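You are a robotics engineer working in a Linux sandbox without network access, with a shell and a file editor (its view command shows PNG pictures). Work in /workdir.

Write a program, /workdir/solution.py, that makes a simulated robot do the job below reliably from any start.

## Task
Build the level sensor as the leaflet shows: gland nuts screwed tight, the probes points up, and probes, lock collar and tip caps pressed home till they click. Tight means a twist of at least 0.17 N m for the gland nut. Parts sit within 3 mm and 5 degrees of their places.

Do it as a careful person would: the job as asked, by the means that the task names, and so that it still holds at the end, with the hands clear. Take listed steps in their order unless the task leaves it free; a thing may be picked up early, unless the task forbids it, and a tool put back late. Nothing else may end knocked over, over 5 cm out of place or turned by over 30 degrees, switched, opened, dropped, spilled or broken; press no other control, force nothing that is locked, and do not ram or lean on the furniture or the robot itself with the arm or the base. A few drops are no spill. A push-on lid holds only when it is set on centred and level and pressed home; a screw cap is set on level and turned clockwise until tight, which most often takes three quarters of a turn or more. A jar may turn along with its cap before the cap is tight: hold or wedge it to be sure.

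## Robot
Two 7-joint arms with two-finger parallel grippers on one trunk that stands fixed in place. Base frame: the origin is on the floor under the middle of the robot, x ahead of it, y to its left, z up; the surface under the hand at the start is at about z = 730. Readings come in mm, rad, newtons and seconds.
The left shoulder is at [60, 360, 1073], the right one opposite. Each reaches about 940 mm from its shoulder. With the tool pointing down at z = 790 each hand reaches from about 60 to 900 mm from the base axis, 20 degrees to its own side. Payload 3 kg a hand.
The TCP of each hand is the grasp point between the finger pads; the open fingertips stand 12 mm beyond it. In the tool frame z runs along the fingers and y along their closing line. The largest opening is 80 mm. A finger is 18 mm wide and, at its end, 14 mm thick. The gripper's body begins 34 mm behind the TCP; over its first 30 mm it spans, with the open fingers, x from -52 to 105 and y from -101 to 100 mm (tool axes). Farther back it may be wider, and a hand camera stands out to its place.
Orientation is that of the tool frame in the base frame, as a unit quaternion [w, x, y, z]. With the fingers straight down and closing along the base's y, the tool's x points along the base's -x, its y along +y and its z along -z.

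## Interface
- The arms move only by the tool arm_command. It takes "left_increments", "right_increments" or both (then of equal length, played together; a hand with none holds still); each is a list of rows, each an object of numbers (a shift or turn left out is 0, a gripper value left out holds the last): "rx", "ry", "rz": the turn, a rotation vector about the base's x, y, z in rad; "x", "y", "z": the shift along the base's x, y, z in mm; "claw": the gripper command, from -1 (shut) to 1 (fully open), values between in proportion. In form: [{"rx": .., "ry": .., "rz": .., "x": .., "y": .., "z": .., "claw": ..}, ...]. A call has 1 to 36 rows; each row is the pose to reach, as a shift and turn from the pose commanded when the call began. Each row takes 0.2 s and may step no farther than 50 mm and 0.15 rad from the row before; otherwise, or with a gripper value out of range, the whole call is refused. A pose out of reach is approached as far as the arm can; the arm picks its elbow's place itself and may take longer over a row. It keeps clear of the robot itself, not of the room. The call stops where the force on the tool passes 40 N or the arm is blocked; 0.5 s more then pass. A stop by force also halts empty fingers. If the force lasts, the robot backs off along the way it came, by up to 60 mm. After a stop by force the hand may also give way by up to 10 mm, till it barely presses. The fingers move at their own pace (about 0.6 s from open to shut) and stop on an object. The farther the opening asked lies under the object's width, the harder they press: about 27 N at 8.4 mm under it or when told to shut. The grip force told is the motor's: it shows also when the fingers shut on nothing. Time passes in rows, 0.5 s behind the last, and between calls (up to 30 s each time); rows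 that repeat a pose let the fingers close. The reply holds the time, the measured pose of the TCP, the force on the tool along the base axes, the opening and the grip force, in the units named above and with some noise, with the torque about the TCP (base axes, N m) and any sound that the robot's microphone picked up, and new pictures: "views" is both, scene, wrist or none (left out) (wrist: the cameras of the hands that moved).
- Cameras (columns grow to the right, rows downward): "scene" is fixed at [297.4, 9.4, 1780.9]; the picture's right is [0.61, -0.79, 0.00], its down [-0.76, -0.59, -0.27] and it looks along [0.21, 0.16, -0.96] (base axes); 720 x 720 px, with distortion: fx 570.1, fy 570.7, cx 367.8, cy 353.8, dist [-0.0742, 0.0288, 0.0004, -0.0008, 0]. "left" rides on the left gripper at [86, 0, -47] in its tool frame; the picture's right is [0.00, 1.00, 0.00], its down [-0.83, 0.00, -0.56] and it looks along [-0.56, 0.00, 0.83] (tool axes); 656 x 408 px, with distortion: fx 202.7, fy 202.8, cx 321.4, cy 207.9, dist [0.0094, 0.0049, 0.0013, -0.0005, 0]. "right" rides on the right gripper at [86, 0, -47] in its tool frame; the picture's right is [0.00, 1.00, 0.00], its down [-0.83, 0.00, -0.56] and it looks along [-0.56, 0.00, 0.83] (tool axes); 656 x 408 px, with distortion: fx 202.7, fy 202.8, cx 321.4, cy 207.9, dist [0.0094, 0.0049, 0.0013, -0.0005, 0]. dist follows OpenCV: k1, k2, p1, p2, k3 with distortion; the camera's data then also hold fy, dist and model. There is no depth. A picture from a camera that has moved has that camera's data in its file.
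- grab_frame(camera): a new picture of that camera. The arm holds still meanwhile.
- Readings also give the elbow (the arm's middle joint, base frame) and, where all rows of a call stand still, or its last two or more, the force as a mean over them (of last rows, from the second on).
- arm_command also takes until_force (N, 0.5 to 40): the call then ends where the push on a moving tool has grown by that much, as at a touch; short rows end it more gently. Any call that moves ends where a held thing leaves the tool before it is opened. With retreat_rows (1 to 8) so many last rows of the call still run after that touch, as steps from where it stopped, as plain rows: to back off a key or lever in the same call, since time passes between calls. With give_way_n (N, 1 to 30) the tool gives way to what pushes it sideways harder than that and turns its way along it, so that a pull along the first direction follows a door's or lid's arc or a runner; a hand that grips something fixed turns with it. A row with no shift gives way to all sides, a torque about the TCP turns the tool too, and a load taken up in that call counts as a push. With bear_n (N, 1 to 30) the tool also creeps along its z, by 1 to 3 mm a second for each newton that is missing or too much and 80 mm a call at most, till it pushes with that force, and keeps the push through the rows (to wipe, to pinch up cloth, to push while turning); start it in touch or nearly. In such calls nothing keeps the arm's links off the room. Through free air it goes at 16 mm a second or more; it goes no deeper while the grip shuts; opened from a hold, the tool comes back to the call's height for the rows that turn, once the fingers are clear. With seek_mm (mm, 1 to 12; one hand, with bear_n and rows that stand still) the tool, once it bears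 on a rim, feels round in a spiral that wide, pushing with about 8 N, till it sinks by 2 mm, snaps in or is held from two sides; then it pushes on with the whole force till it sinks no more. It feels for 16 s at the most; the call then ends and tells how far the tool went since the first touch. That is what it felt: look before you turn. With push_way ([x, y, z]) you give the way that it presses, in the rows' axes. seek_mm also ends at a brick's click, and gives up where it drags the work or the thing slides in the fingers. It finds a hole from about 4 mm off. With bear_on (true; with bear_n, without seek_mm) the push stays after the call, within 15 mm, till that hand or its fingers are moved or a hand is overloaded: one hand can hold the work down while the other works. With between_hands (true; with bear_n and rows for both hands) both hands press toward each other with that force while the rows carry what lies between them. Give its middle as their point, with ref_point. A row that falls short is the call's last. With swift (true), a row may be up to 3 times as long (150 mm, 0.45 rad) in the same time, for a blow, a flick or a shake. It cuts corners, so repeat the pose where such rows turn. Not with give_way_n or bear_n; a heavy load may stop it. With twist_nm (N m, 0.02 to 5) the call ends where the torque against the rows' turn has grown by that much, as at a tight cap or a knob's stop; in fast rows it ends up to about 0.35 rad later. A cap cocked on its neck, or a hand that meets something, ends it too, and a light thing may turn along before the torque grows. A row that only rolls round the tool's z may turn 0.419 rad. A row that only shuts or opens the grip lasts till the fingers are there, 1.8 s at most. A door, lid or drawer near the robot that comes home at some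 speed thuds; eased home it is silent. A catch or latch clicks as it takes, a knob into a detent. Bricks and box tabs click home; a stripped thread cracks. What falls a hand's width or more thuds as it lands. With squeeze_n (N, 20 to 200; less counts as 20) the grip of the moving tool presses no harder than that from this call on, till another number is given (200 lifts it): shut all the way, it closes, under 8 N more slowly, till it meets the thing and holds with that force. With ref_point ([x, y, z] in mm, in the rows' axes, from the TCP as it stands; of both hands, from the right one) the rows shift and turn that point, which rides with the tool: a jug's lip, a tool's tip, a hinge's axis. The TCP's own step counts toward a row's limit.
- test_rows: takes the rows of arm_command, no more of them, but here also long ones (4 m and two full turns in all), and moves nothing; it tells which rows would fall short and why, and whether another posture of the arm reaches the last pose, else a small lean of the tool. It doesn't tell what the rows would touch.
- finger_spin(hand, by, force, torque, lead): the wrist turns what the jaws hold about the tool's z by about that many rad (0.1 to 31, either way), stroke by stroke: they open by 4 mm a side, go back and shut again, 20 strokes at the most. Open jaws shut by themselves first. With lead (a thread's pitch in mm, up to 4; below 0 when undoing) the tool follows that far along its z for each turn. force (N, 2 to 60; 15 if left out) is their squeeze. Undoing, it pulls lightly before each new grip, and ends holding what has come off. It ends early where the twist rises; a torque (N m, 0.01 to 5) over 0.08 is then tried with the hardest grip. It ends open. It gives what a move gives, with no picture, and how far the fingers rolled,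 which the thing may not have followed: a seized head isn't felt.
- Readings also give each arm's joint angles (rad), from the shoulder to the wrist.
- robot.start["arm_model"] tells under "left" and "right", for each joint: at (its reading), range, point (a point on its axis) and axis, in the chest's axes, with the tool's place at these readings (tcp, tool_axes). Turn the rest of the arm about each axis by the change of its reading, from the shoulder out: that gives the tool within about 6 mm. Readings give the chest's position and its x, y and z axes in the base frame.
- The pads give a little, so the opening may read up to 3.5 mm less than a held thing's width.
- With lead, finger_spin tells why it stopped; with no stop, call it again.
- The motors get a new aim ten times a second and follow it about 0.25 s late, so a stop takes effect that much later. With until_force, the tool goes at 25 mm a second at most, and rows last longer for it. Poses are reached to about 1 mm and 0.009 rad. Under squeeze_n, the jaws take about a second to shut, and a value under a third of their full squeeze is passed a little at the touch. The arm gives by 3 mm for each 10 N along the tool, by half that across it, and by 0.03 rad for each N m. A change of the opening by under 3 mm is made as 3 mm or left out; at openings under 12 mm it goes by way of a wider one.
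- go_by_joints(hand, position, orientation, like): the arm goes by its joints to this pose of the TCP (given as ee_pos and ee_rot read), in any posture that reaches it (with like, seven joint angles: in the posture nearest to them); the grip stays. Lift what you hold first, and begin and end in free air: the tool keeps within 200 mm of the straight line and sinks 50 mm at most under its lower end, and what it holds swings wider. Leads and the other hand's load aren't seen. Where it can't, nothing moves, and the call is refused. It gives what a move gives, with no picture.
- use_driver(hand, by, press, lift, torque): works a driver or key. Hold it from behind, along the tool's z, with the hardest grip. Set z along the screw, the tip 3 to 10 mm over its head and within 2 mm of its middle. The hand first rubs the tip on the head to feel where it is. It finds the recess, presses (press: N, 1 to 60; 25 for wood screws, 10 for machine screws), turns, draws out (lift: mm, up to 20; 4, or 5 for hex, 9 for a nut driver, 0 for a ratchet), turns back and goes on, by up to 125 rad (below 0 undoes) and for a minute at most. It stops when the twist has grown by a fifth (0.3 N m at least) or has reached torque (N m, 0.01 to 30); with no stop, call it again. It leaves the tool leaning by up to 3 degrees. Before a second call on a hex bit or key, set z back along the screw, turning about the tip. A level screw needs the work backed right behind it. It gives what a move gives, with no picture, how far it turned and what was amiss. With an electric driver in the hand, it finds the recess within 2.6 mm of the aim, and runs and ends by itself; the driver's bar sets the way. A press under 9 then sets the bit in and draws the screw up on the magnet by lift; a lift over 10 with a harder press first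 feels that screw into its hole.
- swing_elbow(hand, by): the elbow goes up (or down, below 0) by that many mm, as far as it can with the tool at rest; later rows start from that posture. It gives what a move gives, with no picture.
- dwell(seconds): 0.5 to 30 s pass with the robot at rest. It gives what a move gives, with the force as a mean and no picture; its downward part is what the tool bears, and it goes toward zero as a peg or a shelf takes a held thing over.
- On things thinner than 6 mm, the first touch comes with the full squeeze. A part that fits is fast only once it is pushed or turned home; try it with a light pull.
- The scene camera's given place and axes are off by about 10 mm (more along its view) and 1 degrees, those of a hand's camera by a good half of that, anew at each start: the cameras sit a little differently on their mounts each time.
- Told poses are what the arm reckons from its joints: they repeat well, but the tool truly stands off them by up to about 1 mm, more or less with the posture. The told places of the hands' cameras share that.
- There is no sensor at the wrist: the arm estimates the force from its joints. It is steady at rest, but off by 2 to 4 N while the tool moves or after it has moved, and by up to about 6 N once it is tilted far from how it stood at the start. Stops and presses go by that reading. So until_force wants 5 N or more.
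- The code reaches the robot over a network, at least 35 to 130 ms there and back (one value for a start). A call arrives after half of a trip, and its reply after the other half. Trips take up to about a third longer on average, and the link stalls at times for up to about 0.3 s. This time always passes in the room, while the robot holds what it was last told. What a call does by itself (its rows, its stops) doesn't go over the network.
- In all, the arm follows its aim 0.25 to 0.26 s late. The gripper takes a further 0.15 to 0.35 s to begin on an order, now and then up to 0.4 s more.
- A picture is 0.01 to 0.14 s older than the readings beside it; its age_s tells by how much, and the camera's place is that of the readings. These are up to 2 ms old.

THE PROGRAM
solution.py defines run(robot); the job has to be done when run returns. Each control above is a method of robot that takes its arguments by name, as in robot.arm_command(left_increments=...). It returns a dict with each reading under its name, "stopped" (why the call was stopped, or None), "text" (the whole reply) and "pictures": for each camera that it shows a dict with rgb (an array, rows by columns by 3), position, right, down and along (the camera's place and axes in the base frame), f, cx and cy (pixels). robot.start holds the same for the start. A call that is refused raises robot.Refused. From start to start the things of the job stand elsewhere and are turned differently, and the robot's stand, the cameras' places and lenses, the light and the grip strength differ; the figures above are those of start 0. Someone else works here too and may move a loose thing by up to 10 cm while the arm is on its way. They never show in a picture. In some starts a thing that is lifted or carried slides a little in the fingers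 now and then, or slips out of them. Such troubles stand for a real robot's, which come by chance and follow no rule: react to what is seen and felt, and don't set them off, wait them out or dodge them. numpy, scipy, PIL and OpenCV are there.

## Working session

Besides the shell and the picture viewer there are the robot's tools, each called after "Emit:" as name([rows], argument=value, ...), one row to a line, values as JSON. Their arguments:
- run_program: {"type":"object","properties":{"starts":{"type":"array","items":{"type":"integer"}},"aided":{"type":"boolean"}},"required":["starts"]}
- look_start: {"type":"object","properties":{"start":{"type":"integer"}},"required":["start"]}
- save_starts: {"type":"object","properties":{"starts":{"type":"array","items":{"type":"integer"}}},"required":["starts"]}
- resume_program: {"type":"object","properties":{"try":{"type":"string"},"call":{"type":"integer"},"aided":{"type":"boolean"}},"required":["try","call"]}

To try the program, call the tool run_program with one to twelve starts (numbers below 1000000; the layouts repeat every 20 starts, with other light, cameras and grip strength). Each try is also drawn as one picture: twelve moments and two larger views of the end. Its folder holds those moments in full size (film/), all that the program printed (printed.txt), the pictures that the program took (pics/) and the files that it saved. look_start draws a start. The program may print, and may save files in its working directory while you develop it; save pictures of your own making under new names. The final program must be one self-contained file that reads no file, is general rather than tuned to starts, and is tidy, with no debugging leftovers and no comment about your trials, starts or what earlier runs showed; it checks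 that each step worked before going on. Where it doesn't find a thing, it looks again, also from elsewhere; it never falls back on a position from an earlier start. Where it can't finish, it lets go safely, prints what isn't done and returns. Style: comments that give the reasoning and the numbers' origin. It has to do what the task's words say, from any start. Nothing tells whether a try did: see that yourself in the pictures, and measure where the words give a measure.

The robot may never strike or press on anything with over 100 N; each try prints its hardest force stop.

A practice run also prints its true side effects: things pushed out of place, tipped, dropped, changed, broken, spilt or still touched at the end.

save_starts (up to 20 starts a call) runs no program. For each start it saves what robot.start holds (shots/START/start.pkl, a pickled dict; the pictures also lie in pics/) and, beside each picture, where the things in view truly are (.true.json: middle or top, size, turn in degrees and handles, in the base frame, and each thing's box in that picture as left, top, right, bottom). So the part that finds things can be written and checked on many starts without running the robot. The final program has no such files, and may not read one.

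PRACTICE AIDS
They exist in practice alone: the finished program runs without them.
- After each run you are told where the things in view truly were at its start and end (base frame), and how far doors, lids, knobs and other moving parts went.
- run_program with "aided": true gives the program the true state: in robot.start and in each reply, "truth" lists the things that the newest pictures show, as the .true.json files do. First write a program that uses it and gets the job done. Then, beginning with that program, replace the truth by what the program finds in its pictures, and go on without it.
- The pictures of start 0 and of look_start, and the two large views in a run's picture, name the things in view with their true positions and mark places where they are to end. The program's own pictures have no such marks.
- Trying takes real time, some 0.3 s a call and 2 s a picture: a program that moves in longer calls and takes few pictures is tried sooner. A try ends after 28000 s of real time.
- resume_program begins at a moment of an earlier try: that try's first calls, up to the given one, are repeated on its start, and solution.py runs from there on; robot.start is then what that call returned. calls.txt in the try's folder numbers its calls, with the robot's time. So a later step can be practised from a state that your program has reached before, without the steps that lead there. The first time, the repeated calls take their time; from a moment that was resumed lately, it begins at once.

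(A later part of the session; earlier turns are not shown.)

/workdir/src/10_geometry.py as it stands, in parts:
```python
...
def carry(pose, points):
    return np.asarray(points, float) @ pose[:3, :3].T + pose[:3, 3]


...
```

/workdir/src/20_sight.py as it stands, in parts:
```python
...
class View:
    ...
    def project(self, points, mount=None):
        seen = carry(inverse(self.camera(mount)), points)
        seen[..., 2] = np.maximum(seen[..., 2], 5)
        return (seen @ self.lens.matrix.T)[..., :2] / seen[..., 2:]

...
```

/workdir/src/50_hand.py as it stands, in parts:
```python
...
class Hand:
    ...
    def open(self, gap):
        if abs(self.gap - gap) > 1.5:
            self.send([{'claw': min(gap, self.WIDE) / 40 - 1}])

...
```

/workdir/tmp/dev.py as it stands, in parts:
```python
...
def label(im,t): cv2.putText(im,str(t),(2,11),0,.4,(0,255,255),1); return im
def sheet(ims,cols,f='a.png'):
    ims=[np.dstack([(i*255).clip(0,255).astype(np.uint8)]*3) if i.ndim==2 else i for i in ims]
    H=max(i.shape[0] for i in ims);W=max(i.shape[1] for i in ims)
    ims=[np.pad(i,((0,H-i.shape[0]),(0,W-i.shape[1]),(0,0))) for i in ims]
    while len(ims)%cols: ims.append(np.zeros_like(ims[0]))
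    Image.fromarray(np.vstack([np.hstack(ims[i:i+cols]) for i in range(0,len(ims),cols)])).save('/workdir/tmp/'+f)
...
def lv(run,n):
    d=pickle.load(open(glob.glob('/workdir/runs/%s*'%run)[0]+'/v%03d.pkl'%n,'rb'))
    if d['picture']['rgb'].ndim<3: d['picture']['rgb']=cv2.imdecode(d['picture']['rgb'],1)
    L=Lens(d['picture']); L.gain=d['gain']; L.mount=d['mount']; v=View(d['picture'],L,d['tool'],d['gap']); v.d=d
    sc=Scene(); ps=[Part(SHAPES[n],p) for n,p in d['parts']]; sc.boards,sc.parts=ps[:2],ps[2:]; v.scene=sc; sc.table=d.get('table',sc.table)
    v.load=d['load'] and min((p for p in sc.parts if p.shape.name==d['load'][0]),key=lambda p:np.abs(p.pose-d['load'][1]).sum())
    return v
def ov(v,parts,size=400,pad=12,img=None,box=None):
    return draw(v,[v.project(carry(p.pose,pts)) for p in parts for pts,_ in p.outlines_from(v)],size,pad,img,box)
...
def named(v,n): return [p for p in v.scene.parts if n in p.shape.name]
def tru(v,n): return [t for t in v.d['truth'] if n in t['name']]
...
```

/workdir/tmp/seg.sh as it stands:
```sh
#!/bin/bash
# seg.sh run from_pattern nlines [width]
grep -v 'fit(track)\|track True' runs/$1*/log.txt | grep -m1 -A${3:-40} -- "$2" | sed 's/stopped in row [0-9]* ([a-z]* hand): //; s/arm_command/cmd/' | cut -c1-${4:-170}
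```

```bash
cd /workdir; grep -n "track\|== \|look v" runs/018_start36/log.txt | sed -n '/probe in the middle go 0/,$p' | grep -v "fit(track)" | grep "track\|==" | cut -c1-190 | awk 'NR%1==0' | head -70; tail -32 runs/018_start36/log.txt | grep -v 'fit(track)' | cut -c1-170
```

```text
303:1041.8 #468 == probe in the middle go 0 
316:1071.4 #492 == probe in the middle go 1 
340:1117.6 #532   track True [527.5 135.6 730. ] 0.7 [array([ 46.6,   1.7, 234.2])]
355:1150.9 #558   track True [527.1 136.6 730. ] 0.8 [array([ 47. ,   0.6, 234.2])]
368:1200.3 #600 == probe in the middle go 2 
373:1203.2 #605   track True [527.2 136.4 730. ] 0.7 [array([ 46.9,   0.9, 234.2])]
384:1248.8 #646 == probe in the middle go 3 
390:1255.8 #654   track True [527.4 135.7 730. ] 0.7 [array([ 46.4,   1.1, 234. ]), array([ -0.3,  -1.6, 234.5])]
393:1255.8 #654 == probe on the outer stud go 0 
407:1289.6 #680   track True [526.9 136.6 730. ] 0.7 [array([ 46.9,   0.1, 234. ]), array([  0.1,  -2.5, 234.5])]
411:1301.7 #688 == probe on the outer stud go 1 
418:1309.0 #696   track True [527.4 135.8 730. ] 0.7 [array([ 46.2,   1. , 234.1]), array([ -0.2,  -1.8, 234.8]), array([-45.8,   2.2, 234.5])]
421:1309.0 #696 == yellow sleeve on the outer stud go 0 
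428:1319.8 #704   track True [527.7 136.3 730. ] 0.7 [array([ 45.6,   0.8, 234.3]), array([ -0.4,  -2.1, 234.9]), array([-46. ,   2. , 234.6])]
442:1353.7 #730   track True [527.6 137.7 730. ] 0.4 [array([ 45.7,  -0.3, 234.3]), array([ -0.2,  -3.5, 234.9]), array([-45.9,   0.2, 234.6])]
445:1369.1 #737 == yellow sleeve on the outer stud go 1 
452:1376.0 #745   track True [527.7 136.4 730. ] 0.7 [array([ 45.6,   0.7, 234.3]), array([  0. ,  -2. , 235.1]), array([-45.2,   1.7, 234.5])]
456:1376.0 #745 == red sleeve in the middle go 0 
471:1411.5 #772   track True [528.  138.7 730. ] 0.6 [array([ 45.6,   0.7, 234.3]), array([  0. ,  -2. , 235.1]), array([-45.2,   1.7, 234.5])]
474:1427.1 #779 == red sleeve in the middle go 1 
481:1434.5 #787   track True [527.7 136.4 730. ] 0.7 [array([ 45.5,   0.5, 234.6]), array([ -0.1,  -3.5, 235.1]), array([-45.2,   1.6, 234.6])]
485:1434.5 #787 == green sleeve at the cable gland go 0 
500:1464.4 #812   track True [528. 140. 730.] 0.4 [array([ 45.5,   0.5, 234.6]), array([ -0.1,  -3.5, 235.1]), array([-45.2,   1.6, 234.6])]
503:1480.0 #819 == green sleeve at the cable gland go 1 
510:1487.2 #827   track True [527.8 136.2 730. ] 0.5 [array([ 45.9,   2. , 234.8]), array([  0.4,  -5.1, 235.2]), array([-45. ,   0.8, 234.6])]
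514:1487.2 #827 == spacer bar go 0 
527:1510.6 #847   track True [527.7 135.7 730. ] 0.5 [array([ 46.1,   2.6, 234.8]), array([  0.6,  -4.6, 235.2]), array([-44.8,   1.3, 234.6])]
530:1523.0 #854 == spacer bar go 1 
537:1530.2 #862   track True [527.8 136.3 730. ] 0.8 [array([ 45.9,   0.3, 234.8]), array([  0.4,  -5.2, 235.2]), array([-44.9,   1. , 234.6])]
541:1530.2 #862 == lock collar in the middle go 0 
555:1561.4 #886   track True [527.6 135.8 730. ] 0.9 [array([ 46. ,   0.6, 234.8]), array([  0.6,  -4.8, 235.2]), array([-44.8,   1.5, 234.6])]
562:1592.4 #910 == lock collar in the middle go 1 
567:1595.2 #915   track True [527.4 136.  730. ] 0.7 [array([ 46.2,   0.6, 234.8]), array([  0.8,  -5. , 235.2]), array([-44.6,   1.1, 234.6])]
574:1623.3 #937 == lock collar in the middle go 2 
578:1634.2 #943 == lock collar in the middle go 3 
585:1646.0 #951   track True [527.8 136.8 730. ] 0.8 [array([ 45.4,   2.2, 234.7]), array([  0.4,  -5.7, 235.2]), array([-45.6,   0.6, 234.7])]
600:1681.0 #975   track True [527.3 136.7 730. ] 0.6 [array([ 45.9,   2.3, 234.7]), array([  0.9,  -5.7, 235.2]), array([-45.1,   0.5, 234.7])]
604:1697.1 #985 == lock collar in the middle go 4 
609:1701.5 #990   track True [528.  136.1 730. ] 0.7 [array([ 45.3,   2.9, 234.7]), array([  0.2,  -5. , 235.2]), array([-45.8,   1.3, 234.7])]
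613:1717.6 #1000 == lock collar in the middle go 5 
617:1728.6 #1006 == lock collar in the middle go 6 
624:1740.8 #1014   track True [528.  136.6 730. ] 0.8 [array([ 45.8,   1.8, 234.9]), array([  0.2,  -5.6, 235.2]), array([-46.1,   2.5, 234.7])]
639:1767.2 #1033   track True [527.7 135.7 730. ] 0.8 [array([ 46. ,   2.5, 234.7]), array([  0.5,  -4.6, 235.2]), array([-46.2,   3.1, 234.9])]
648:1789.0 #1047   track True [527.2 136.4 730. ] 0.7 [array([ 46.5,   1.8, 234.7]), array([  1. ,  -5.3, 235.2]), array([-45.8,   2.4, 234.9])]
656:1821.2 #1075 == lock collar in the middle go 7 
664:1830.0 #1084   track True [527.7 135.4 730. ] 1.1 [array([ 45.8,   1.1, 234.8]), array([  1.6,  -4.6, 235.1]), array([-46. ,   1. , 234.9])]
667:1830.0 #1084 == tip cap at the cable gland go 0 
675:1843.5 #1093   track True [528.1 135.4 730. ] 0.8 [array([ 45. ,  -0.4, 234.9]), array([  1.2,  -4.5, 235.1]), array([-46.2,  -0.2, 234.8])]
691:1879.8 #1118   track False [528.1 135.4 730. ] 0.8 [array([ 45. ,  -0.4, 234.9]), array([  1.2,  -4.5, 235.1]), array([-46.2,  -0.2, 234.8])]
695:1890.4 #1125 == tip cap at the cable gland go 1 
702:1899.6 #1133   track True [528. 136. 730.] 0.7 [array([ 44.3,  -1.3, 234.9]), array([  2.6,  -5.6, 235.1]), array([-46.4,  -0.8, 234.7])]
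705:1899.6 #1133 == tip cap in the middle go 0 
719:1938.2 #1160 == tip cap in the middle go 1 
734:1968.7 #1185 == tip cap in the middle go 2 
751:2001.0 #1211   track True [528.1 135.3 730. ] 0.9 [array([ 44.2,  -0.7, 234.9]), array([  2.6,  -5. , 235.1]), array([-46.4,   0.1, 234.7])]
755:2015.3 #1220 == tip cap in the middle go 3 
759:2026.4 #1226 == tip cap in the middle go 4 
766:2038.8 #1234   track True [527.8 136.1 730. ] 0.6 [array([ 44.5,  -1.3, 234.9]), array([  4.6,  -6. , 235. ]), array([-46.2,   0.2, 234.7])]
781:2067.3 #1256 == tip cap in the middle go 5 
796:2098.7 #1282 == tip cap in the middle go 6 
811:2127.2 #1305 == tip cap in the middle go 7 
826:2158.5 #1331 == tip cap in the middle go 8 
841:2189.5 #1357 == tip cap in the middle go 9 
856:2219.4 #1382 == tip cap in the middle go 10 
871:2250.7 #1408 == tip cap in the middle go 11 
886:2280.8 #1433 == tip cap in the middle go 12 
901:2312.1 #1459 == tip cap in the middle go 13 
916:2343.0 #1485 == tip cap in the middle go 14 
931:2374.2 #1511 == tip cap in the middle go 15 
946:2405.5 #1537 == tip cap in the middle go 16 
2467.8 #1589 == tip cap in the middle go 18 
2467.8 #1589   found_in None clicks 5 0
2471.6 #1594   look v249 right [ 683.  -325.4  768.5] 0 -0 q [ 0.6  0.8 -0.5  1.9  0.6  0.6 -0.3]
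2474.8 #1597   look v250 right [ 665.2 -300.5  768. ] 75 0 q [ 0.4  0.7 -0.3  2.   0.3  0.5 -1.4]
2477.9 #1600   look v251 right [ 637.1 -313.1  768.7] 150 0 q [ 0.1  0.6 -0.   2.1  0.   0.5 -2.6]
2477.9 #1600   best 0.81 tip cap [ 657.8 -325.4  735.8] t90 err [ 0.8 -0.4 -0.2] truetilt 88
2477.9 #1600   plan right tip cap 978 122
2477.9 #1600   plan left tip cap 0 inf
2477.9 #1600   pick tip cap [ 657.8 -325.4  735.8] t90 
2486.0 #1604   look v252 right [ 656.1 -325.   766.1] -1 -12 q [ 0.5  0.7 -0.4  2.1  0.8  0.3 -0.5]
2486.0 #1604     fit(pick) 0.83 tip cap d [ 0.7 -0.1  0. ] 
2492.0 #1609   take tip cap [ 658.5 -325.   735.8] t90 right gap 10.9 stance [ 656.6 -325.   744.3] -1 -12 -0 grip [-10.8   0.   11. ] up 78
2492.0 #1609   set_down 
2495.4 #1614     arm_command 6 [655.7, -325.7, 743.9] [-0.9, 2.2, 0.9] 10.9 stopped in row 9 (right hand): the force on the tool passed its limit at 40 N (the readings ar
2498.9 #1615   release [ 655.8 -325.6  743.9] 0 -12
2498.9 #1615 == tip cap in the middle go 19 
2498.9 #1615   found_in None clicks 5 0
2502.4 #1620   look v253 right [ 682.6 -326.4  767.9] 0 -0 q [ 0.6  0.8 -0.5  1.9  0.6  0.6 -0.3]
2505.5 #1623   look v254 right [ 664.6 -301.4  767.6] 75 0 q [ 0.4  0.7 -0.3  2.   0.3  0.5 -1.4]
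2508.7 #1626   look v255 right [ 635.8 -312.9  767.4] 150 -0 q [ 0.1  0.6 -0.   2.1  0.   0.5 -2.6]
2508.7 #1626   best 0.77 tip cap [ 657.4 -324.8  735.8] t90 err [ 0.4  0.2 -0.2] truetilt 88
2508.7 #1626   plan right tip cap 978 121
2508.7 #1626   plan left tip cap 0 inf
2508.7 #1626   pick tip cap [ 657.4 -324.8  735.8] t90 
2516.4 #1630   look v256 right [ 656.1 -324.3  766.9] -1 -12 q [ 0.5  0.7 -0.4  2.1  0.8  0.3 -0.5]
2516.4 #1630     fit(pick) 0.84 tip cap d [ 0.3 -0.2  0. ] 
2522.3 #1635   take tip cap [ 657.7 -325.4  735.8] t90 right gap 11.2 stance [ 655.7 -325.3  744.5] -1 -12 -0 grip [-10.9   0.   11.2] up 78
2522.3 #1635   set_down 
2525.7 #1640     arm_command 6 [655.9, -325.4, 744.0] [-1.8, 0.4, -0.2] 11.2 stopped in row 10 (right hand): TOUCH  
2529.2 #1641   release [ 655.9 -325.3  744. ] 0 -12
2533.5 #1645     swing_elbow 0 [329.6, -379.9, 1100.1] [-0.3, 0.0, -1.3] 21.1 None  
2535.1 #1645 END
```

```bash
cd /workdir; sed -n '527,560p;578,600p;712,790p' runs/018_start36/log.txt | grep -v "swing\|plan " | cut -c1-140 | grep -n "look\|fit(track)\|==\|cmd\|arm_c\|MISHAP\|take\|regard" | cut -d: -f2- | head -90
```

```text
1523.0 #854 == spacer bar go 1 
1527.1 #859   look v142 right [ 552.3  136.1 1020.1] -0 0 q [ 1.1  0.5 -0.4  1.5  0.2  1.2  0.7]
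1530.2 #862   look v143 right [ 534.6  159.8 1020.7] 75 -0 q [ 1.   0.5 -0.2  1.4  0.1  1.2 -0.5]
1530.2 #862     fit(track) 0.71 sensor head d [0.1 0.6 0. ] 
1530.2 #862     fit(track) 0.40 probe d [-0.  -0.8  0. ] 
1530.2 #862     fit(track) 0.18 probe d [-0.4  0.1  0. ] 
1530.2 #862     fit(track) 0.21 probe d [-0.8 -0.5 -0.2] 
1530.2 #862 == lock collar in the middle go 0 
1537.0 #866   look v144 right [ 577.9 -123.8  773.6] 75 -0 q [ 0.7  0.6 -0.2  2.1  0.3  0.5 -1.1]
1540.2 #869   look v145 right [ 597.2 -148.9  774.7] -0 0 q [ 0.9  0.7 -0.5  2.1  0.6  0.6 -0. ]
1543.5 #872   look v146 right [ 577.2 -172.8  773.8] -75 -0 q [ 1.1  0.7 -0.7  2.1  0.8  0.6  1.1]
1548.9 #876   look v147 right [ 571.5 -149.6  775.4] 10 -0 q [ 0.9  0.6 -0.5  2.2  0.6  0.5 -0.2]
1554.8 #881   take lock collar [ 571.9 -148.8  744. ] t0 right gap 14.4 stance [ 571.9 -148.8  752.7] 10 -0 0 grip [-0.   0.  13.7] up -0
1561.4 #886   look v148 right [527.9 130.9 990.6] 121 0 q [ 1.   0.5 -0.2  1.6  0.1  1.1 -1.3]
1561.4 #886   regard steady 0.55 z 0.56 free 0.57 dfoot [-0.4 -0.3 -0. ] dlean -0.0 
1561.4 #886     fit(track) 0.63 sensor head d [-0.2 -0.4  0. ] 
1565.5 #891     arm_command 6 [528.7, 131.0, 977.7] [-1.1, 1.1, -0.3] 14.1 stopped in row 9 (right hand): TOUCH  
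1571.5 #896     arm_command 6 [527.4, 131.7, 977.8] [-1.2, 0.3, 2.3] 14.1 stopped in row 4 (right hand): TOUCH  
1575.8 #900     arm_command 6 [527.1, 131.1, 977.3] [-1.7, 1.2, 0.4] 14.1 stopped in row 5 (right hand): TOUCH  
1587.2 #908     arm_command 13.0 [528.7, 128.6, 944.6] [-0.8, 2.0, 0.7] 14.1 stopped in row 6 (right hand): TOUCH  
1634.2 #943 == lock collar in the middle go 3 
1642.8 #948   look v150 right [ 552.4  136.9 1019.8] -0 0 q [ 1.1  0.5 -0.4  1.5  0.2  1.2  0.7]
1646.0 #951   look v151 right [ 534.2  159.3 1020.8] 75 -0 q [ 1.   0.5 -0.2  1.5  0.1  1.2 -0.5]
1646.0 #951     fit(track) 0.66 sensor head d [0.4 0.7 0. ] 
1646.0 #951     fit(track) 0.36 probe d [-0.2  1.3 -0.1] 
1646.0 #951     fit(track) 0.18 probe d [-0.6 -0.7 -0.1] 
1646.0 #951     fit(track) 0.27 probe d [-0.4  0.   0. ] 
1653.4 #955   look v152 right [ 481.6 -300.   764.8] 75 0 q [ 0.5  0.4 -0.3  2.6  0.5  0.2 -1.6]
1656.6 #958   look v153 right [ 500.4 -324.   765.2] 0 -0 q [ 0.7  0.5 -0.5  2.5  0.8  0.3 -0.5]
1659.7 #961   look v154 right [ 482.  -348.6  765.5] -75 0 q [ 0.9  0.5 -0.7  2.5  1.1  0.4  0.6]
1667.2 #965   look v155 right [ 477.4 -323.7  765.6] 80 0 q [ 0.4  0.4 -0.3  2.6  0.5  0.2 -1.7]
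1673.3 #970   take lock collar [ 477.2 -323.4  735. ] t0 right gap 14.4 stance [ 477.2 -323.5  743.7] 80 0 0 grip [-0.1  0.  13.7] up 0
1681.0 #975   look v156 right [528.8 131.7 991. ] 122 -0 q [ 1.   0.5 -0.2  1.6  0.1  1.1 -1.4]
1681.0 #975   regard steady 0.56 z 0.56 free 0.56 dfoot [-0.1 -0.3 -0. ] dlean 0.0 
1681.0 #975     fit(track) 0.52 sensor head d [-0.5 -0.   0. ] 
1920.5 #1149   look v181 right [ 623.7 -209.   774.9] 172 12 q [ 0.2  0.6  0.1  2.2 -0.5  0.2 -2.3]
1926.4 #1154   take tip cap [ 624.4 -209.5  744.8] t90 right gap 10.9 stance [ 622.4 -209.2  753.6] 172 12 0 grip [-10.6   0.    6.8] up 102
1934.4 #1159     arm_command 6 [660.2, -325.1, 744.3] [-1.1, 0.2, -2.5] 10.9 stopped in row 10 (right hand): TOUCH  
1938.2 #1160 == tip cap in the middle go 1 
1942.5 #1165   look v182 right [ 552.  -236.4  770. ] 0 0 q [ 0.7  0.5 -0.3  2.3  0.5  0.4 -0.1]
1945.6 #1168   look v183 right [ 535.2 -212.5  768.7] 75 0 q [ 0.4  0.5 -0.1  2.4  0.2  0.3 -1.1]
1948.8 #1171   look v184 right [ 506.2 -224.6  769.2] 150 -0 q [ 0.1  0.4  0.1  2.5 -0.2  0.3 -2.2]
1955.2 #1176   look v185 right [ 527.8 -243.9  764.6] 94 0 q [ 0.3  0.5 -0.   2.4  0.1  0.3 -1.4]
1959.2 #1179   take tip cap [ 527.4 -236.   735.8] t90 right gap 21.4 stance [ 527.8 -241.4  742.6] 94 0 0 grip [ -5.4 -11.    6.8] up -118
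1965.1 #1184     arm_command 6 [469.4, -327.8, 742.6] [0.6, 1.2, -2.1] 21.4 stopped in row 9 (right hand): TOUCH  
1968.7 #1185 == tip cap in the middle go 2 
1972.2 #1190   look v186 right [ 500.6 -328.5  768.9] -0 0 q [ 0.5  0.4 -0.3  2.5  0.6  0.3 -0.3]
1975.4 #1193   look v187 right [ 480.8 -303.4  768.2] 75 0 q [ 0.2  0.4 -0.1  2.6  0.1  0.2 -1.3]
1978.5 #1196   look v188 right [ 453.  -314.8  767.6] 150 0 q [-0.1  0.3  0.1  2.7 -0.3  0.1 -2.3]
1987.4 #1201   look v189 right [ 471.1 -316.6  767.9] 89 48 q [ 0.6  0.5 -0.2  2.4 -0.9  0.9 -0.4]
1993.3 #1206   take tip cap [ 471.4 -327.5  735.8] t90 right gap 10.6 stance [ 471.5 -316.3  745.1] 89 48 -0 grip [ 8.   0.  22.7] up -42
2001.0 #1211   look v190 right [533.  121.4 998.7] 105 -42 q [-0.1  0.6  0.9  1.9  0.4  0.6 -1.5]
2001.0 #1211   regard steady 0.73 z 0.85 free 0.87 dfoot [-0.2 -0.2 -0.2] dlean 0.0 err [-0.2  1.4  0.9] truetilt 1
2001.0 #1211     fit(track) 0.95 sensor head d [ 0.  -0.7  0. ] 
2010.3 #1218     arm_command 18.0 [532.9, 120.8, 965.2] [-1.3, 0.5, 2.1] 10.9 stopped in row 6 (right hand): TOUCH  
2015.3 #1220 MISHAP in click the tip cap in the middle did not click
2015.3 #1220 == tip cap in the middle go 3 
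2022.7 #1225     arm_command 6 [475.0, -311.1, 745.0] [-2.0, -0.4, -0.3] 10.9 stopped in row 10 (right hand): TOUCH  
2026.4 #1226 == tip cap in the middle go 4 
2035.6 #1231   look v191 right [ 528.1  160.2 1026.4] 90 -0 q [ 0.8  0.5  0.1  1.5 -0.   1.2 -0.7]
2038.8 #1234   look v192 right [ 503.3  141.8 1026.7] 165 0 q [ 0.6  0.4  0.3  1.6 -0.1  1.1 -2. ]
2038.8 #1234     fit(track) 0.47 sensor head d [-0.2  0.8  0. ] 
2038.8 #1234     fit(track) 0.25 probe d [0.  0.3 0. ] 
2038.8 #1234     fit(track) 0.27 probe d [ 1.  -0.2 -0.1] 
2038.8 #1234     fit(track) 0.32 probe d [-0.1  0.6 -0. ] 
2046.5 #1238   look v193 right [ 634.4 -318.7  767.8] 165 -0 q [ 0.1  0.6 -0.   2.1  0.   0.4 -2.8]
2049.6 #1241   look v194 right [ 657.3 -300.   768. ] 90 0 q [ 0.4  0.7 -0.3  2.   0.3  0.5 -1.7]
2052.8 #1244   look v195 right [ 682.3 -318.9  767.9] 15 -0 q [ 0.6  0.8 -0.5  1.9  0.6  0.6 -0.6]
2057.6 #1248   look v196 right [ 657.6 -322.4  766.3] -1 -12 q [ 0.6  0.7 -0.4  2.1  0.9  0.3 -0.6]
2060.4 #1250   take tip cap [ 659.2 -322.3  735.8] t90 right gap 10.9 stance [ 658.  -322.3  744. ] -0 -12 0 grip [-10.3   0.   10.5] up 78
2063.8 #1255     arm_command 6 [656.4, -324.5, 744.1] [-0.4, 1.6, -1.1] 10.9 stopped in row 10 (right hand): TOUCH  
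2067.3 #1256 == tip cap in the middle go 5 
2070.9 #1261   look v197 right [ 682.6 -324.4  767.5] -0 -0 q [ 0.6  0.8 -0.5  1.9  0.7  0.7 -0.4]
2074.1 #1264   look v198 right [ 664.5 -300.6  768.4] 75 0 q [ 0.4  0.7 -0.3  1.9  0.4  0.6 -1.5]
2077.2 #1267   look v199 right [ 635.4 -311.7  769.1] 150 0 q [ 0.2  0.6 -0.1  2.1  0.1  0.4 -2.6]
2085.6 #1271   look v200 right [ 655.7 -324.6  766. ] -1 -12 q [ 0.6  0.7 -0.4  2.1  0.8  0.3 -0.5]
```

```bash
cd /workdir; cat > tmp/t52.py <<'E'
exec(open('/workdir/tmp/dev.py').read())
ims=[]
for n in (142,143,148,156,190,191):
    v=lv('018_start36',n); ps=named(v,'probe'); ps=[p for p in ps if 'board' not in p.shape.name]
    sp=named(v,'spacer')
    allp=np.vstack([v.project(s) for p in sp for s in p.solids]+[v.project(carry(p.pose,(0,0,199)))[None] for p in ps]); lo=np.maximum(allp.min(0)-12,0).astype(int);hi=np.minimum(allp.max(0)+12,[655,407]).astype(int)
    ims+= [label(ov(v,ps,480,0,box=(*lo,*hi)),n)]
    print(n,[(t['centre'],t['tilt']) for t in tru(v,'probe')+tru(v,'spacer')+tru(v,'head') if 'holder' not in t['name'] and 'board' not in t['name']])
sheet(ims,3)
E
python tmp/t52.py
```

```text
142 [([481.0, 135.0, 865.0], 0), ([527.0, 136.0, 866.0], 0), ([573.0, 137.0, 866.0], 0), ([527.0, 136.0, 927.0], 0), ([537.0, 136.0, 762.0], 0)]
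143 [([481.0, 135.0, 865.0], 0), ([527.0, 136.0, 866.0], 0), ([573.0, 137.0, 866.0], 0), ([527.0, 136.0, 927.0], 0), ([537.0, 136.0, 762.0], 0)]
148 [([481.0, 135.0, 865.0], 0), ([527.0, 136.0, 866.0], 0), ([573.0, 137.0, 866.0], 0), ([527.0, 136.0, 927.0], 0), ([537.0, 136.0, 762.0], 0)]
156 [([481.0, 137.0, 866.0], 1), ([527.0, 138.0, 866.0], 1), ([573.0, 138.0, 866.0], 1), ([527.0, 138.0, 927.0], 1), ([537.0, 137.0, 762.0], 0)]
190 [([481.0, 135.0, 866.0], 0), ([527.0, 135.0, 865.0], 0), ([573.0, 136.0, 866.0], 0), ([527.0, 135.0, 927.0], 0), ([537.0, 135.0, 762.0], 0)]
191 [([481.0, 135.0, 866.0], 0), ([527.0, 136.0, 865.0], 0), ([573.0, 136.0, 866.0], 0), ([527.0, 136.0, 927.0], 0), ([537.0, 136.0, 762.0], 0)]
```

View /workdir/tmp/a.png

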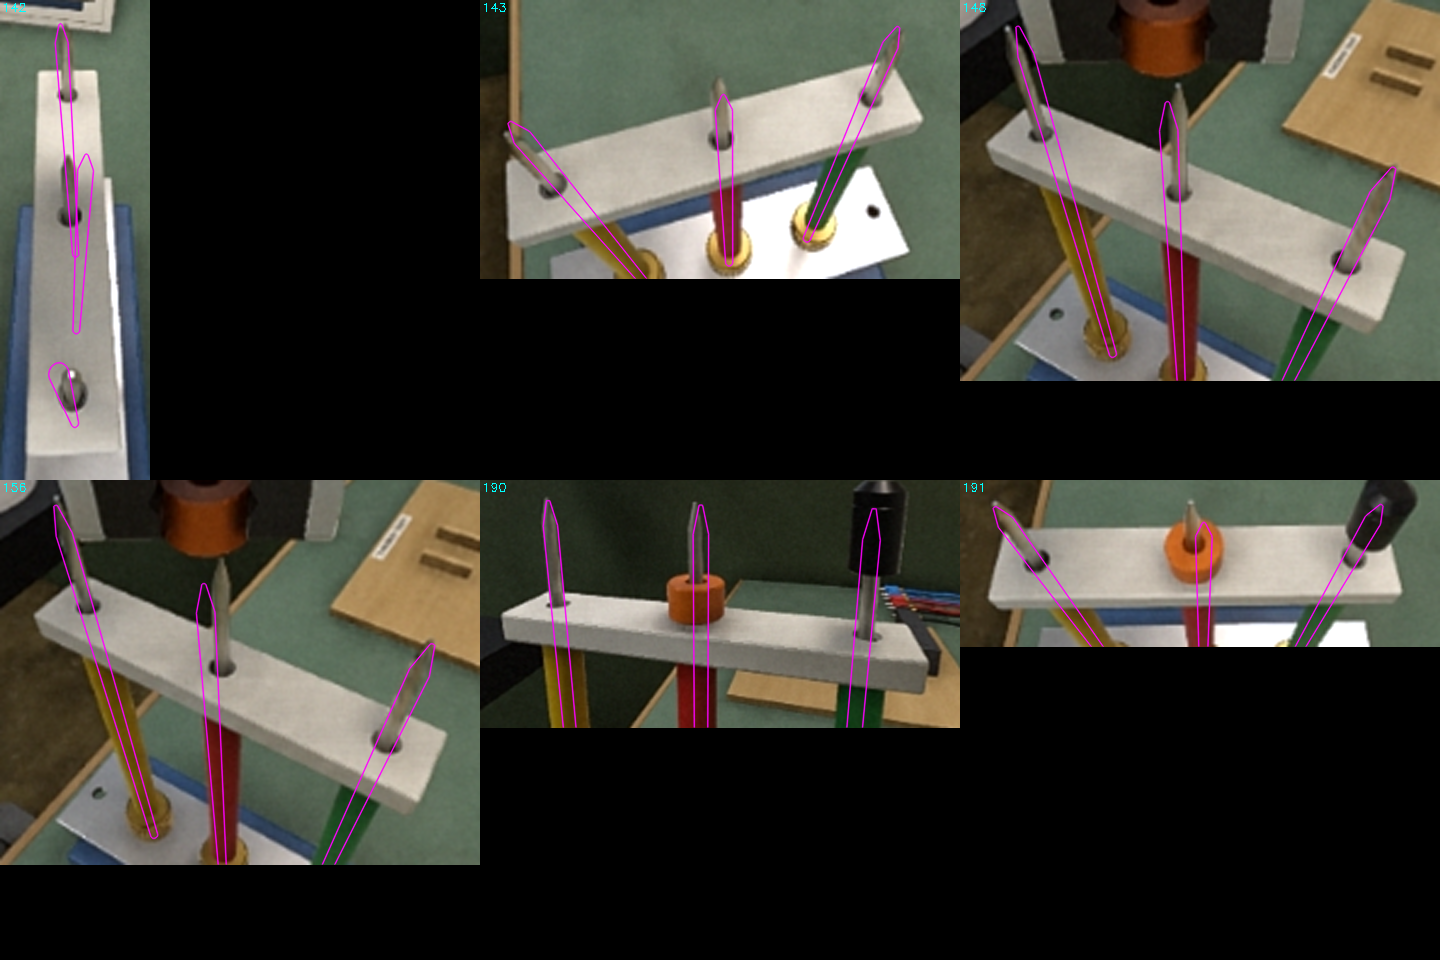

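```bash
cd /workdir; grep -n "MISHAP\|pop\|40 N\|blocked" runs/018_start28/log.txt | cut -c1-150 | head -24; L=$(grep -n "no way" runs/018_start28/log.txt | head -1 | cut -d: -f1); sed -n "$((L-45)),$((L+22))p" runs/018_start28/log.txt | grep -v 'fit(track)\|track True' | cut -c1-170
```

```text
251: 918.2 #458 MISHAP in offer the probe at the cable gland did not go in
275:1010.0 #548 MISHAP in offer the probe at the cable gland did not go in
299:1099.5 #636 MISHAP in offer the probe at the cable gland did not go in
387:1292.6 #782 MISHAP in click the probe on the outer stud stuck on its way
396:1301.8 #791 MISHAP in click the probe on the outer stud stuck on its way
405:1313.0 #803     arm_command 0 [608.9, 187.3, 911.5] [2.6, 0.4, -5.6] 2.6 None pop 
406:1314.3 #803 MISHAP in click the probe on the outer stud stuck on its way
625:1790.1 #1134 MISHAP in follow the red sleeve slipped out of the fingers
659:1860.9 #1188 MISHAP in shove the left arm found no way to where it has to go
672:1878.5 #1199 MISHAP in shove the left arm found no way to where it has to go
685:1889.0 #1208 MISHAP in shove the left arm found no way to where it has to go
698:1899.4 #1217 MISHAP in shove the left arm found no way to where it has to go
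711:1909.7 #1226 MISHAP in shove the left arm found no way to where it has to go
724:1920.0 #1235 MISHAP in shove the left arm found no way to where it has to go
737:1930.3 #1244 MISHAP in shove the left arm found no way to where it has to go
750:1940.6 #1253 MISHAP in shove the left arm found no way to where it has to go
763:1950.8 #1262 MISHAP in shove the left arm found no way to where it has to go
776:1961.1 #1271 MISHAP in shove the left arm found no way to where it has to go
789:1971.4 #1280 MISHAP in shove the left arm found no way to where it has to go
802:1981.8 #1289 MISHAP in shove the left arm found no way to where it has to go
815:1992.1 #1298 MISHAP in shove the left arm found no way to where it has to go
828:2002.4 #1307 MISHAP in shove the left arm found no way to where it has to go
841:2012.7 #1316 MISHAP in shove the left arm found no way to where it has to go
854:2023.2 #1325 MISHAP in shove the left arm found no way to where it has to go
1761.8 #1113   look v152 right [ 768.8 -144.2  879.4] -0 0 q [-0.   0.9  0.5  1.3 -0.4  1.   0.5]
1765.1 #1116   look v153 right [ 751.  -118.8  880.2] 75 0 q [-0.1  0.9  0.7  1.4 -0.6  1.1 -0.7]
1768.4 #1119   look v154 right [ 722.9 -131.3  880.2] 150 -0 q [-0.3  0.9  0.9  1.5 -0.8  1.1 -1.9]
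1768.4 #1119   best 0.61 red sleeve [ 744.7 -144.2  799.1] t0 err [-0.3  0.8 -0.9] truetilt 0
1768.4 #1119   plan right red sleeve 424 23
1768.4 #1119   pick red sleeve [ 744.7 -144.2  799.1] t0 
1775.6 #1125   look v155 right [ 744.5 -144.9  877. ] 70 -12 q [-0.3  0.9  0.8  1.6 -0.5  0.8 -0.7]
1775.6 #1125     fit(pick) 0.60 red sleeve d [0.3 0.7 0. ] 
1781.8 #1130   take red sleeve [ 745.2 -143.5  799.1] t0 right gap 10.7 stance [ 744.3 -145.1  855.2] 70 -12 -0 grip [ 22.5   0.  115. ] up -12
1781.8 #1130   offer 
1783.5 #1133     arm_command 0 [579.0, 166.5, 1092.8] [-0.8, -0.3, -0.7] 0.0 stopped in row 20 (right hand): the held thing left the tool; the commanded pose is now the m
1790.1 #1134 MISHAP in follow the red sleeve slipped out of the fingers
1790.1 #1134 == red sleeve in the middle go 1 
1790.1 #1134   search red sleeve [ 579.8  168.3 1036.7] t0 {'everywhere': False}
1796.7 #1140   look v156 right [ 425.7 -173.7 1109.3] 0 0 q [-0.2 -0.6  0.6  2.4  0.3  1.2  0.2]
1799.0 #1143     swing_elbow 0 [424.2, 377.2, 1109.9] [0.4, 0.1, -0.3] 79.9 None  
1800.5 #1144   look v157 left [ 424.2  377.2 1109.9] -0 0 q [-0.4 -0.6  0.3  2.5  0.2  1.2 -0.2]
1805.4 #1149   look v158 left [ 560.4  167.7 1075.3] -0 0 q [-0.3 -0.   0.6  2.1  0.   1.1  0.3]
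1808.6 #1152   look v159 left [ 574.4  187.9 1076.3] -75 -0 q [-0.2 -0.   0.6  2.1  0.   1.1 -1. ]
1811.9 #1155   look v160 left [ 597.4  178.5 1075.3] -150 0 q [-0.2  0.1  0.6  2.  -0.   1.1 -2.3]
1819.6 #1158   look v161 left [ 574.3  148.8 1076.2] 75 -0 q [-0.1  0.   0.5  2.  -0.   1.1  1.7]
1819.6 #1158   best 0.85 red sleeve [652.9  91.5 735.8] t90 err [-0.1  0.5 -0.2] truetilt 90
1826.8 #1162   look v162 left [677.4  92.  801.2] 0 -0 q [-0.   0.8  0.5  1.7 -0.5  0.8  0.7]
1830.1 #1165   look v163 left [659.5  66.8 801.5] -75 0 q [-0.2  0.9  0.7  1.7 -0.8  0.9 -0.4]
1833.4 #1168     swing_elbow 0 [592.1, 56.5, 801.6] [0.6, -1.7, -0.4] 79.9 None  
1834.9 #1169   look v164 left [592.1  56.5 801.6] -150 -0 q [ 0.1  0.7  0.4  1.9 -0.4  0.6 -1.8]
1834.9 #1169   best 0.61 red sleeve [652.6  91.3 735.8] t90 err [-0.4  0.3 -0.2] truetilt 90
1840.2 #1173   look v165 left [ 539.4  187.8 1019.8] -150 -0 q [-0.2 -0.1  0.5  2.3  0.   0.9 -2.3]
1843.5 #1176   look v166 left [ 567.8  175.1 1020.8] -75 0 q [-0.1  0.   0.5  2.2 -0.   0.9 -0.9]
1843.5 #1176   found_in None clicks 3 1
1849.1 #1180   look v167 left [659.1  68.  802.4] -75 0 q [ 0.1  0.8  0.4  1.7 -0.4  0.7 -0.6]
1852.4 #1183   look v168 left [677.7  91.2 801.1] -0 -0 q [ 0.3  0.8  0.1  1.7 -0.1  0.7  0.5]
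1860.9 #1188   look v169 left [659.5 115.8 817. ] 75 -0 q [ 0.5  0.7 -0.1  1.8  0.1  0.7  1.7]
1860.9 #1188   best 0.79 red sleeve [652.8  91.3 735.8] t90 err [-0.2  0.3 -0.2] truetilt 90
1860.9 #1188   plan left red sleeve 0 inf
1860.9 #1188   plan right red sleeve 0 inf
1860.9 #1188   make_room red sleeve [652.8  91.3 735.8] t90 
1860.9 #1188   plan left red sleeve 0 inf
1860.9 #1188   plan left red sleeve 0 inf
1860.9 #1188   shove red sleeve [652.8  91.3 735.8] t90 
1860.9 #1188 MISHAP in shove the left arm found no way to where it has to go
1860.9 #1188 == red sleeve in the middle go 2 
1860.9 #1188   found_in None clicks 3 1
1871.9 #1193   look v170 left [677.9  91.5 800.7] 0 -0 q [ 0.3  0.8  0.1  1.7 -0.1  0.7  0.5]
1875.2 #1196   look v171 left [659.7  67.4 801.5] -75 0 q [ 0.1  0.8  0.4  1.7 -0.4  0.7 -0.6]
1878.5 #1199   look v172 left [592.   56.1 801.4] -150 -0 q [-0.1  0.7  0.6  1.9 -0.6  0.7 -1.7]
1878.5 #1199   best 0.65 red sleeve [652.6  91.3 735.8] t90 err [-0.4  0.3 -0.2] truetilt 90
1878.5 #1199   plan left red sleeve 0 inf
1878.5 #1199   plan right red sleeve 0 inf
1878.5 #1199   make_room red sleeve [652.6  91.3 735.8] t90 
1878.5 #1199   plan left red sleeve 0 inf
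1878.5 #1199   plan left red sleeve 0 inf
1878.5 #1199   shove red sleeve [652.6  91.3 735.8] t90 
1878.5 #1199 MISHAP in shove the left arm found no way to where it has to go
1878.5 #1199 == red sleeve in the middle go 3 
1878.5 #1199   found_in None clicks 3 1
1882.4 #1202   look v173 left [635.4  72.9 801.3] -135 -0 q [-0.   0.8  0.6  1.8 -0.6  0.7 -1.5]
1885.7 #1205   look v174 left [664.8  70.1 801. ] -60 -0 q [ 0.2  0.8  0.3  1.7 -0.3  0.7 -0.4]
1889.0 #1208   look v175 left [720.  109.4 801.2] 15 0 q [ 0.3  0.8  0.   1.5 -0.   0.8  0.7]
1889.0 #1208   best 0.78 red sleeve [652.4  91.1 735.8] t90 err [-0.6  0.1 -0.2] truetilt 90
1889.0 #1208   plan left red sleeve 0 inf
1889.0 #1208   plan right red sleeve 0 inf
1889.0 #1208   make_room red sleeve [652.4  91.1 735.8] t90 
```

```bash
cd /workdir; grep -n "MISHAP\|pop\|40 N\|blocked\|thud" runs/018_start32/log.txt | cut -c1-190 | head -14; tmp/seg.sh 018_start32 "slipped out" 3 150;  grep -n "40 N\|blocked" runs/018_start2[0-7]/log.txt runs/018_start3[1-6]/log.txt | cut -c1-130
```

```text
54:  81.4 #60     arm_command 0 [420.8, 244.0, 769.0] [0.3, 1.4, 0.2] 80.0 stopped in row 1 (left hand): the force on the tool passed its limit at 40 N (the readings are from after the stop)
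55:  82.2 #60 MISHAP in release the left arm was stopped: stopped in row 1 (left hand): the force on the tool passed its limit at 40 N (the readings are from after the stop); the commanded p
76: 116.7 #93 MISHAP in follow the gasket slipped out of the fingers
234: 680.7 #360 MISHAP in offer the gland nut slipped out of the fingers
345: 944.7 #557 MISHAP in build_in a gland nut is nowhere to be seen
441:1190.2 #731 MISHAP in build_in a gland nut is nowhere to be seen
538:1400.7 #892 MISHAP in build_in a gland nut is nowhere to be seen
634:1620.8 #1065 MISHAP in build_in a gland nut is nowhere to be seen
 116.7 #93 MISHAP in follow the gasket slipped out of the fingers
 116.7 #93 == gasket go 1 
 116.7 #93   search gasket [430.1 349.8 795.5] t0 {'everywhere': False}
 121.1 #97   look v021 left [ 352.3  403.1 1109.8] 0 0 q [ 0.3 -0.9 -0.4  2.7 -0.3  1.3  0.2]
runs/018_start24/log.txt:628:1690.7 #1021     arm_command 0 [429.2, -251.7, 751.2] [-0.6, 0.2, 0.3] 20.4 stopped in row 1 (right h
runs/018_start24/log.txt:629:1691.6 #1021 MISHAP in take the right arm was stopped: stopped in row 1 (right hand): the force on th
runs/018_start26/log.txt:406:1624.5 #764     arm_command 0 [600.3, 113.6, 808.7] [-0.7, -1.0, 0.3] 79.9 stopped in row 12 (left ha
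runs/018_start26/log.txt:407:1627.4 #764 MISHAP in follow the left arm was stopped: stopped in row 12 (left hand): the arm was blo
runs/018_start26/log.txt:415:1655.3 #784     arm_command 0 [599.1, 111.9, 808.5] [0.2, -2.6, 0.8] 79.9 stopped in row 12 (left han
runs/018_start26/log.txt:416:1658.2 #784 MISHAP in follow the left arm was stopped: stopped in row 12 (left hand): the arm was blo
runs/018_start26/log.txt:424:1686.1 #804     arm_command 0 [598.6, 111.3, 808.2] [-1.3, -1.4, -0.3] 79.9 stopped in row 12 (left h
runs/018_start26/log.txt:425:1689.1 #804 MISHAP in follow the left arm was stopped: stopped in row 12 (left hand): the arm was blo
runs/018_start26/log.txt:434:1720.7 #829     arm_command 0 [548.5, 41.4, 804.8] [-1.2, -0.7, 0.4] 79.9 stopped in row 14 (left han
runs/018_start26/log.txt:435:1724.1 #829 MISHAP in follow the left arm was stopped: stopped in row 14 (left hand): the arm was blo
runs/018_start26/log.txt:444:1754.6 #852     arm_command 0 [544.7, 44.3, 804.1] [-0.6, -1.7, 0.4] 79.9 stopped in row 12 (left han
runs/018_start26/log.txt:445:1757.5 #852 MISHAP in follow the left arm was stopped: stopped in row 12 (left hand): the arm was blo
runs/018_start26/log.txt:454:1788.7 #875     arm_command 0 [545.3, 41.9, 805.1] [0.3, -1.7, 0.1] 79.9 stopped in row 12 (left hand
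runs/018_start26/log.txt:455:1791.6 #875 MISHAP in follow the left arm was stopped: stopped in row 12 (left hand): the arm was blo
runs/018_start26/log.txt:463:1826.1 #897     arm_command 0 [543.9, 43.3, 819.4] [-0.8, -2.1, -0.2] 79.9 stopped in row 13 (left ha
runs/018_start26/log.txt:464:1830.7 #897 MISHAP in follow the left arm was stopped: stopped in row 13 (left hand): the arm was blo
runs/018_start26/log.txt:471:1851.4 #913     arm_command 0 [544.8, 182.6, 775.6] [-1.0, -1.6, 0.8] 79.9 stopped in row 3 (left han
runs/018_start26/log.txt:472:1852.7 #913 MISHAP in follow the left arm was stopped: stopped in row 3 (left hand): the force on the
runs/018_start26/log.txt:482:1905.8 #944     arm_command 0 [541.7, 245.3, 769.1] [-1.2, -0.6, 1.2] 79.9 stopped in row 17 (left ha
runs/018_start26/log.txt:483:1909.7 #944 MISHAP in follow the left arm was stopped: stopped in row 17 (left hand): the force on th
runs/018_start32/log.txt:54:  81.4 #60     arm_command 0 [420.8, 244.0, 769.0] [0.3, 1.4, 0.2] 80.0 stopped in row 1 (left hand): 
runs/018_start32/log.txt:55:  82.2 #60 MISHAP in release the left arm was stopped: stopped in row 1 (left hand): the force on the 
runs/018_start36/log.txt:989:2495.4 #1614     arm_command 6 [655.7, -325.7, 743.9] [-0.9, 2.2, 0.9] 10.9 stopped in row 9 (right h
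```

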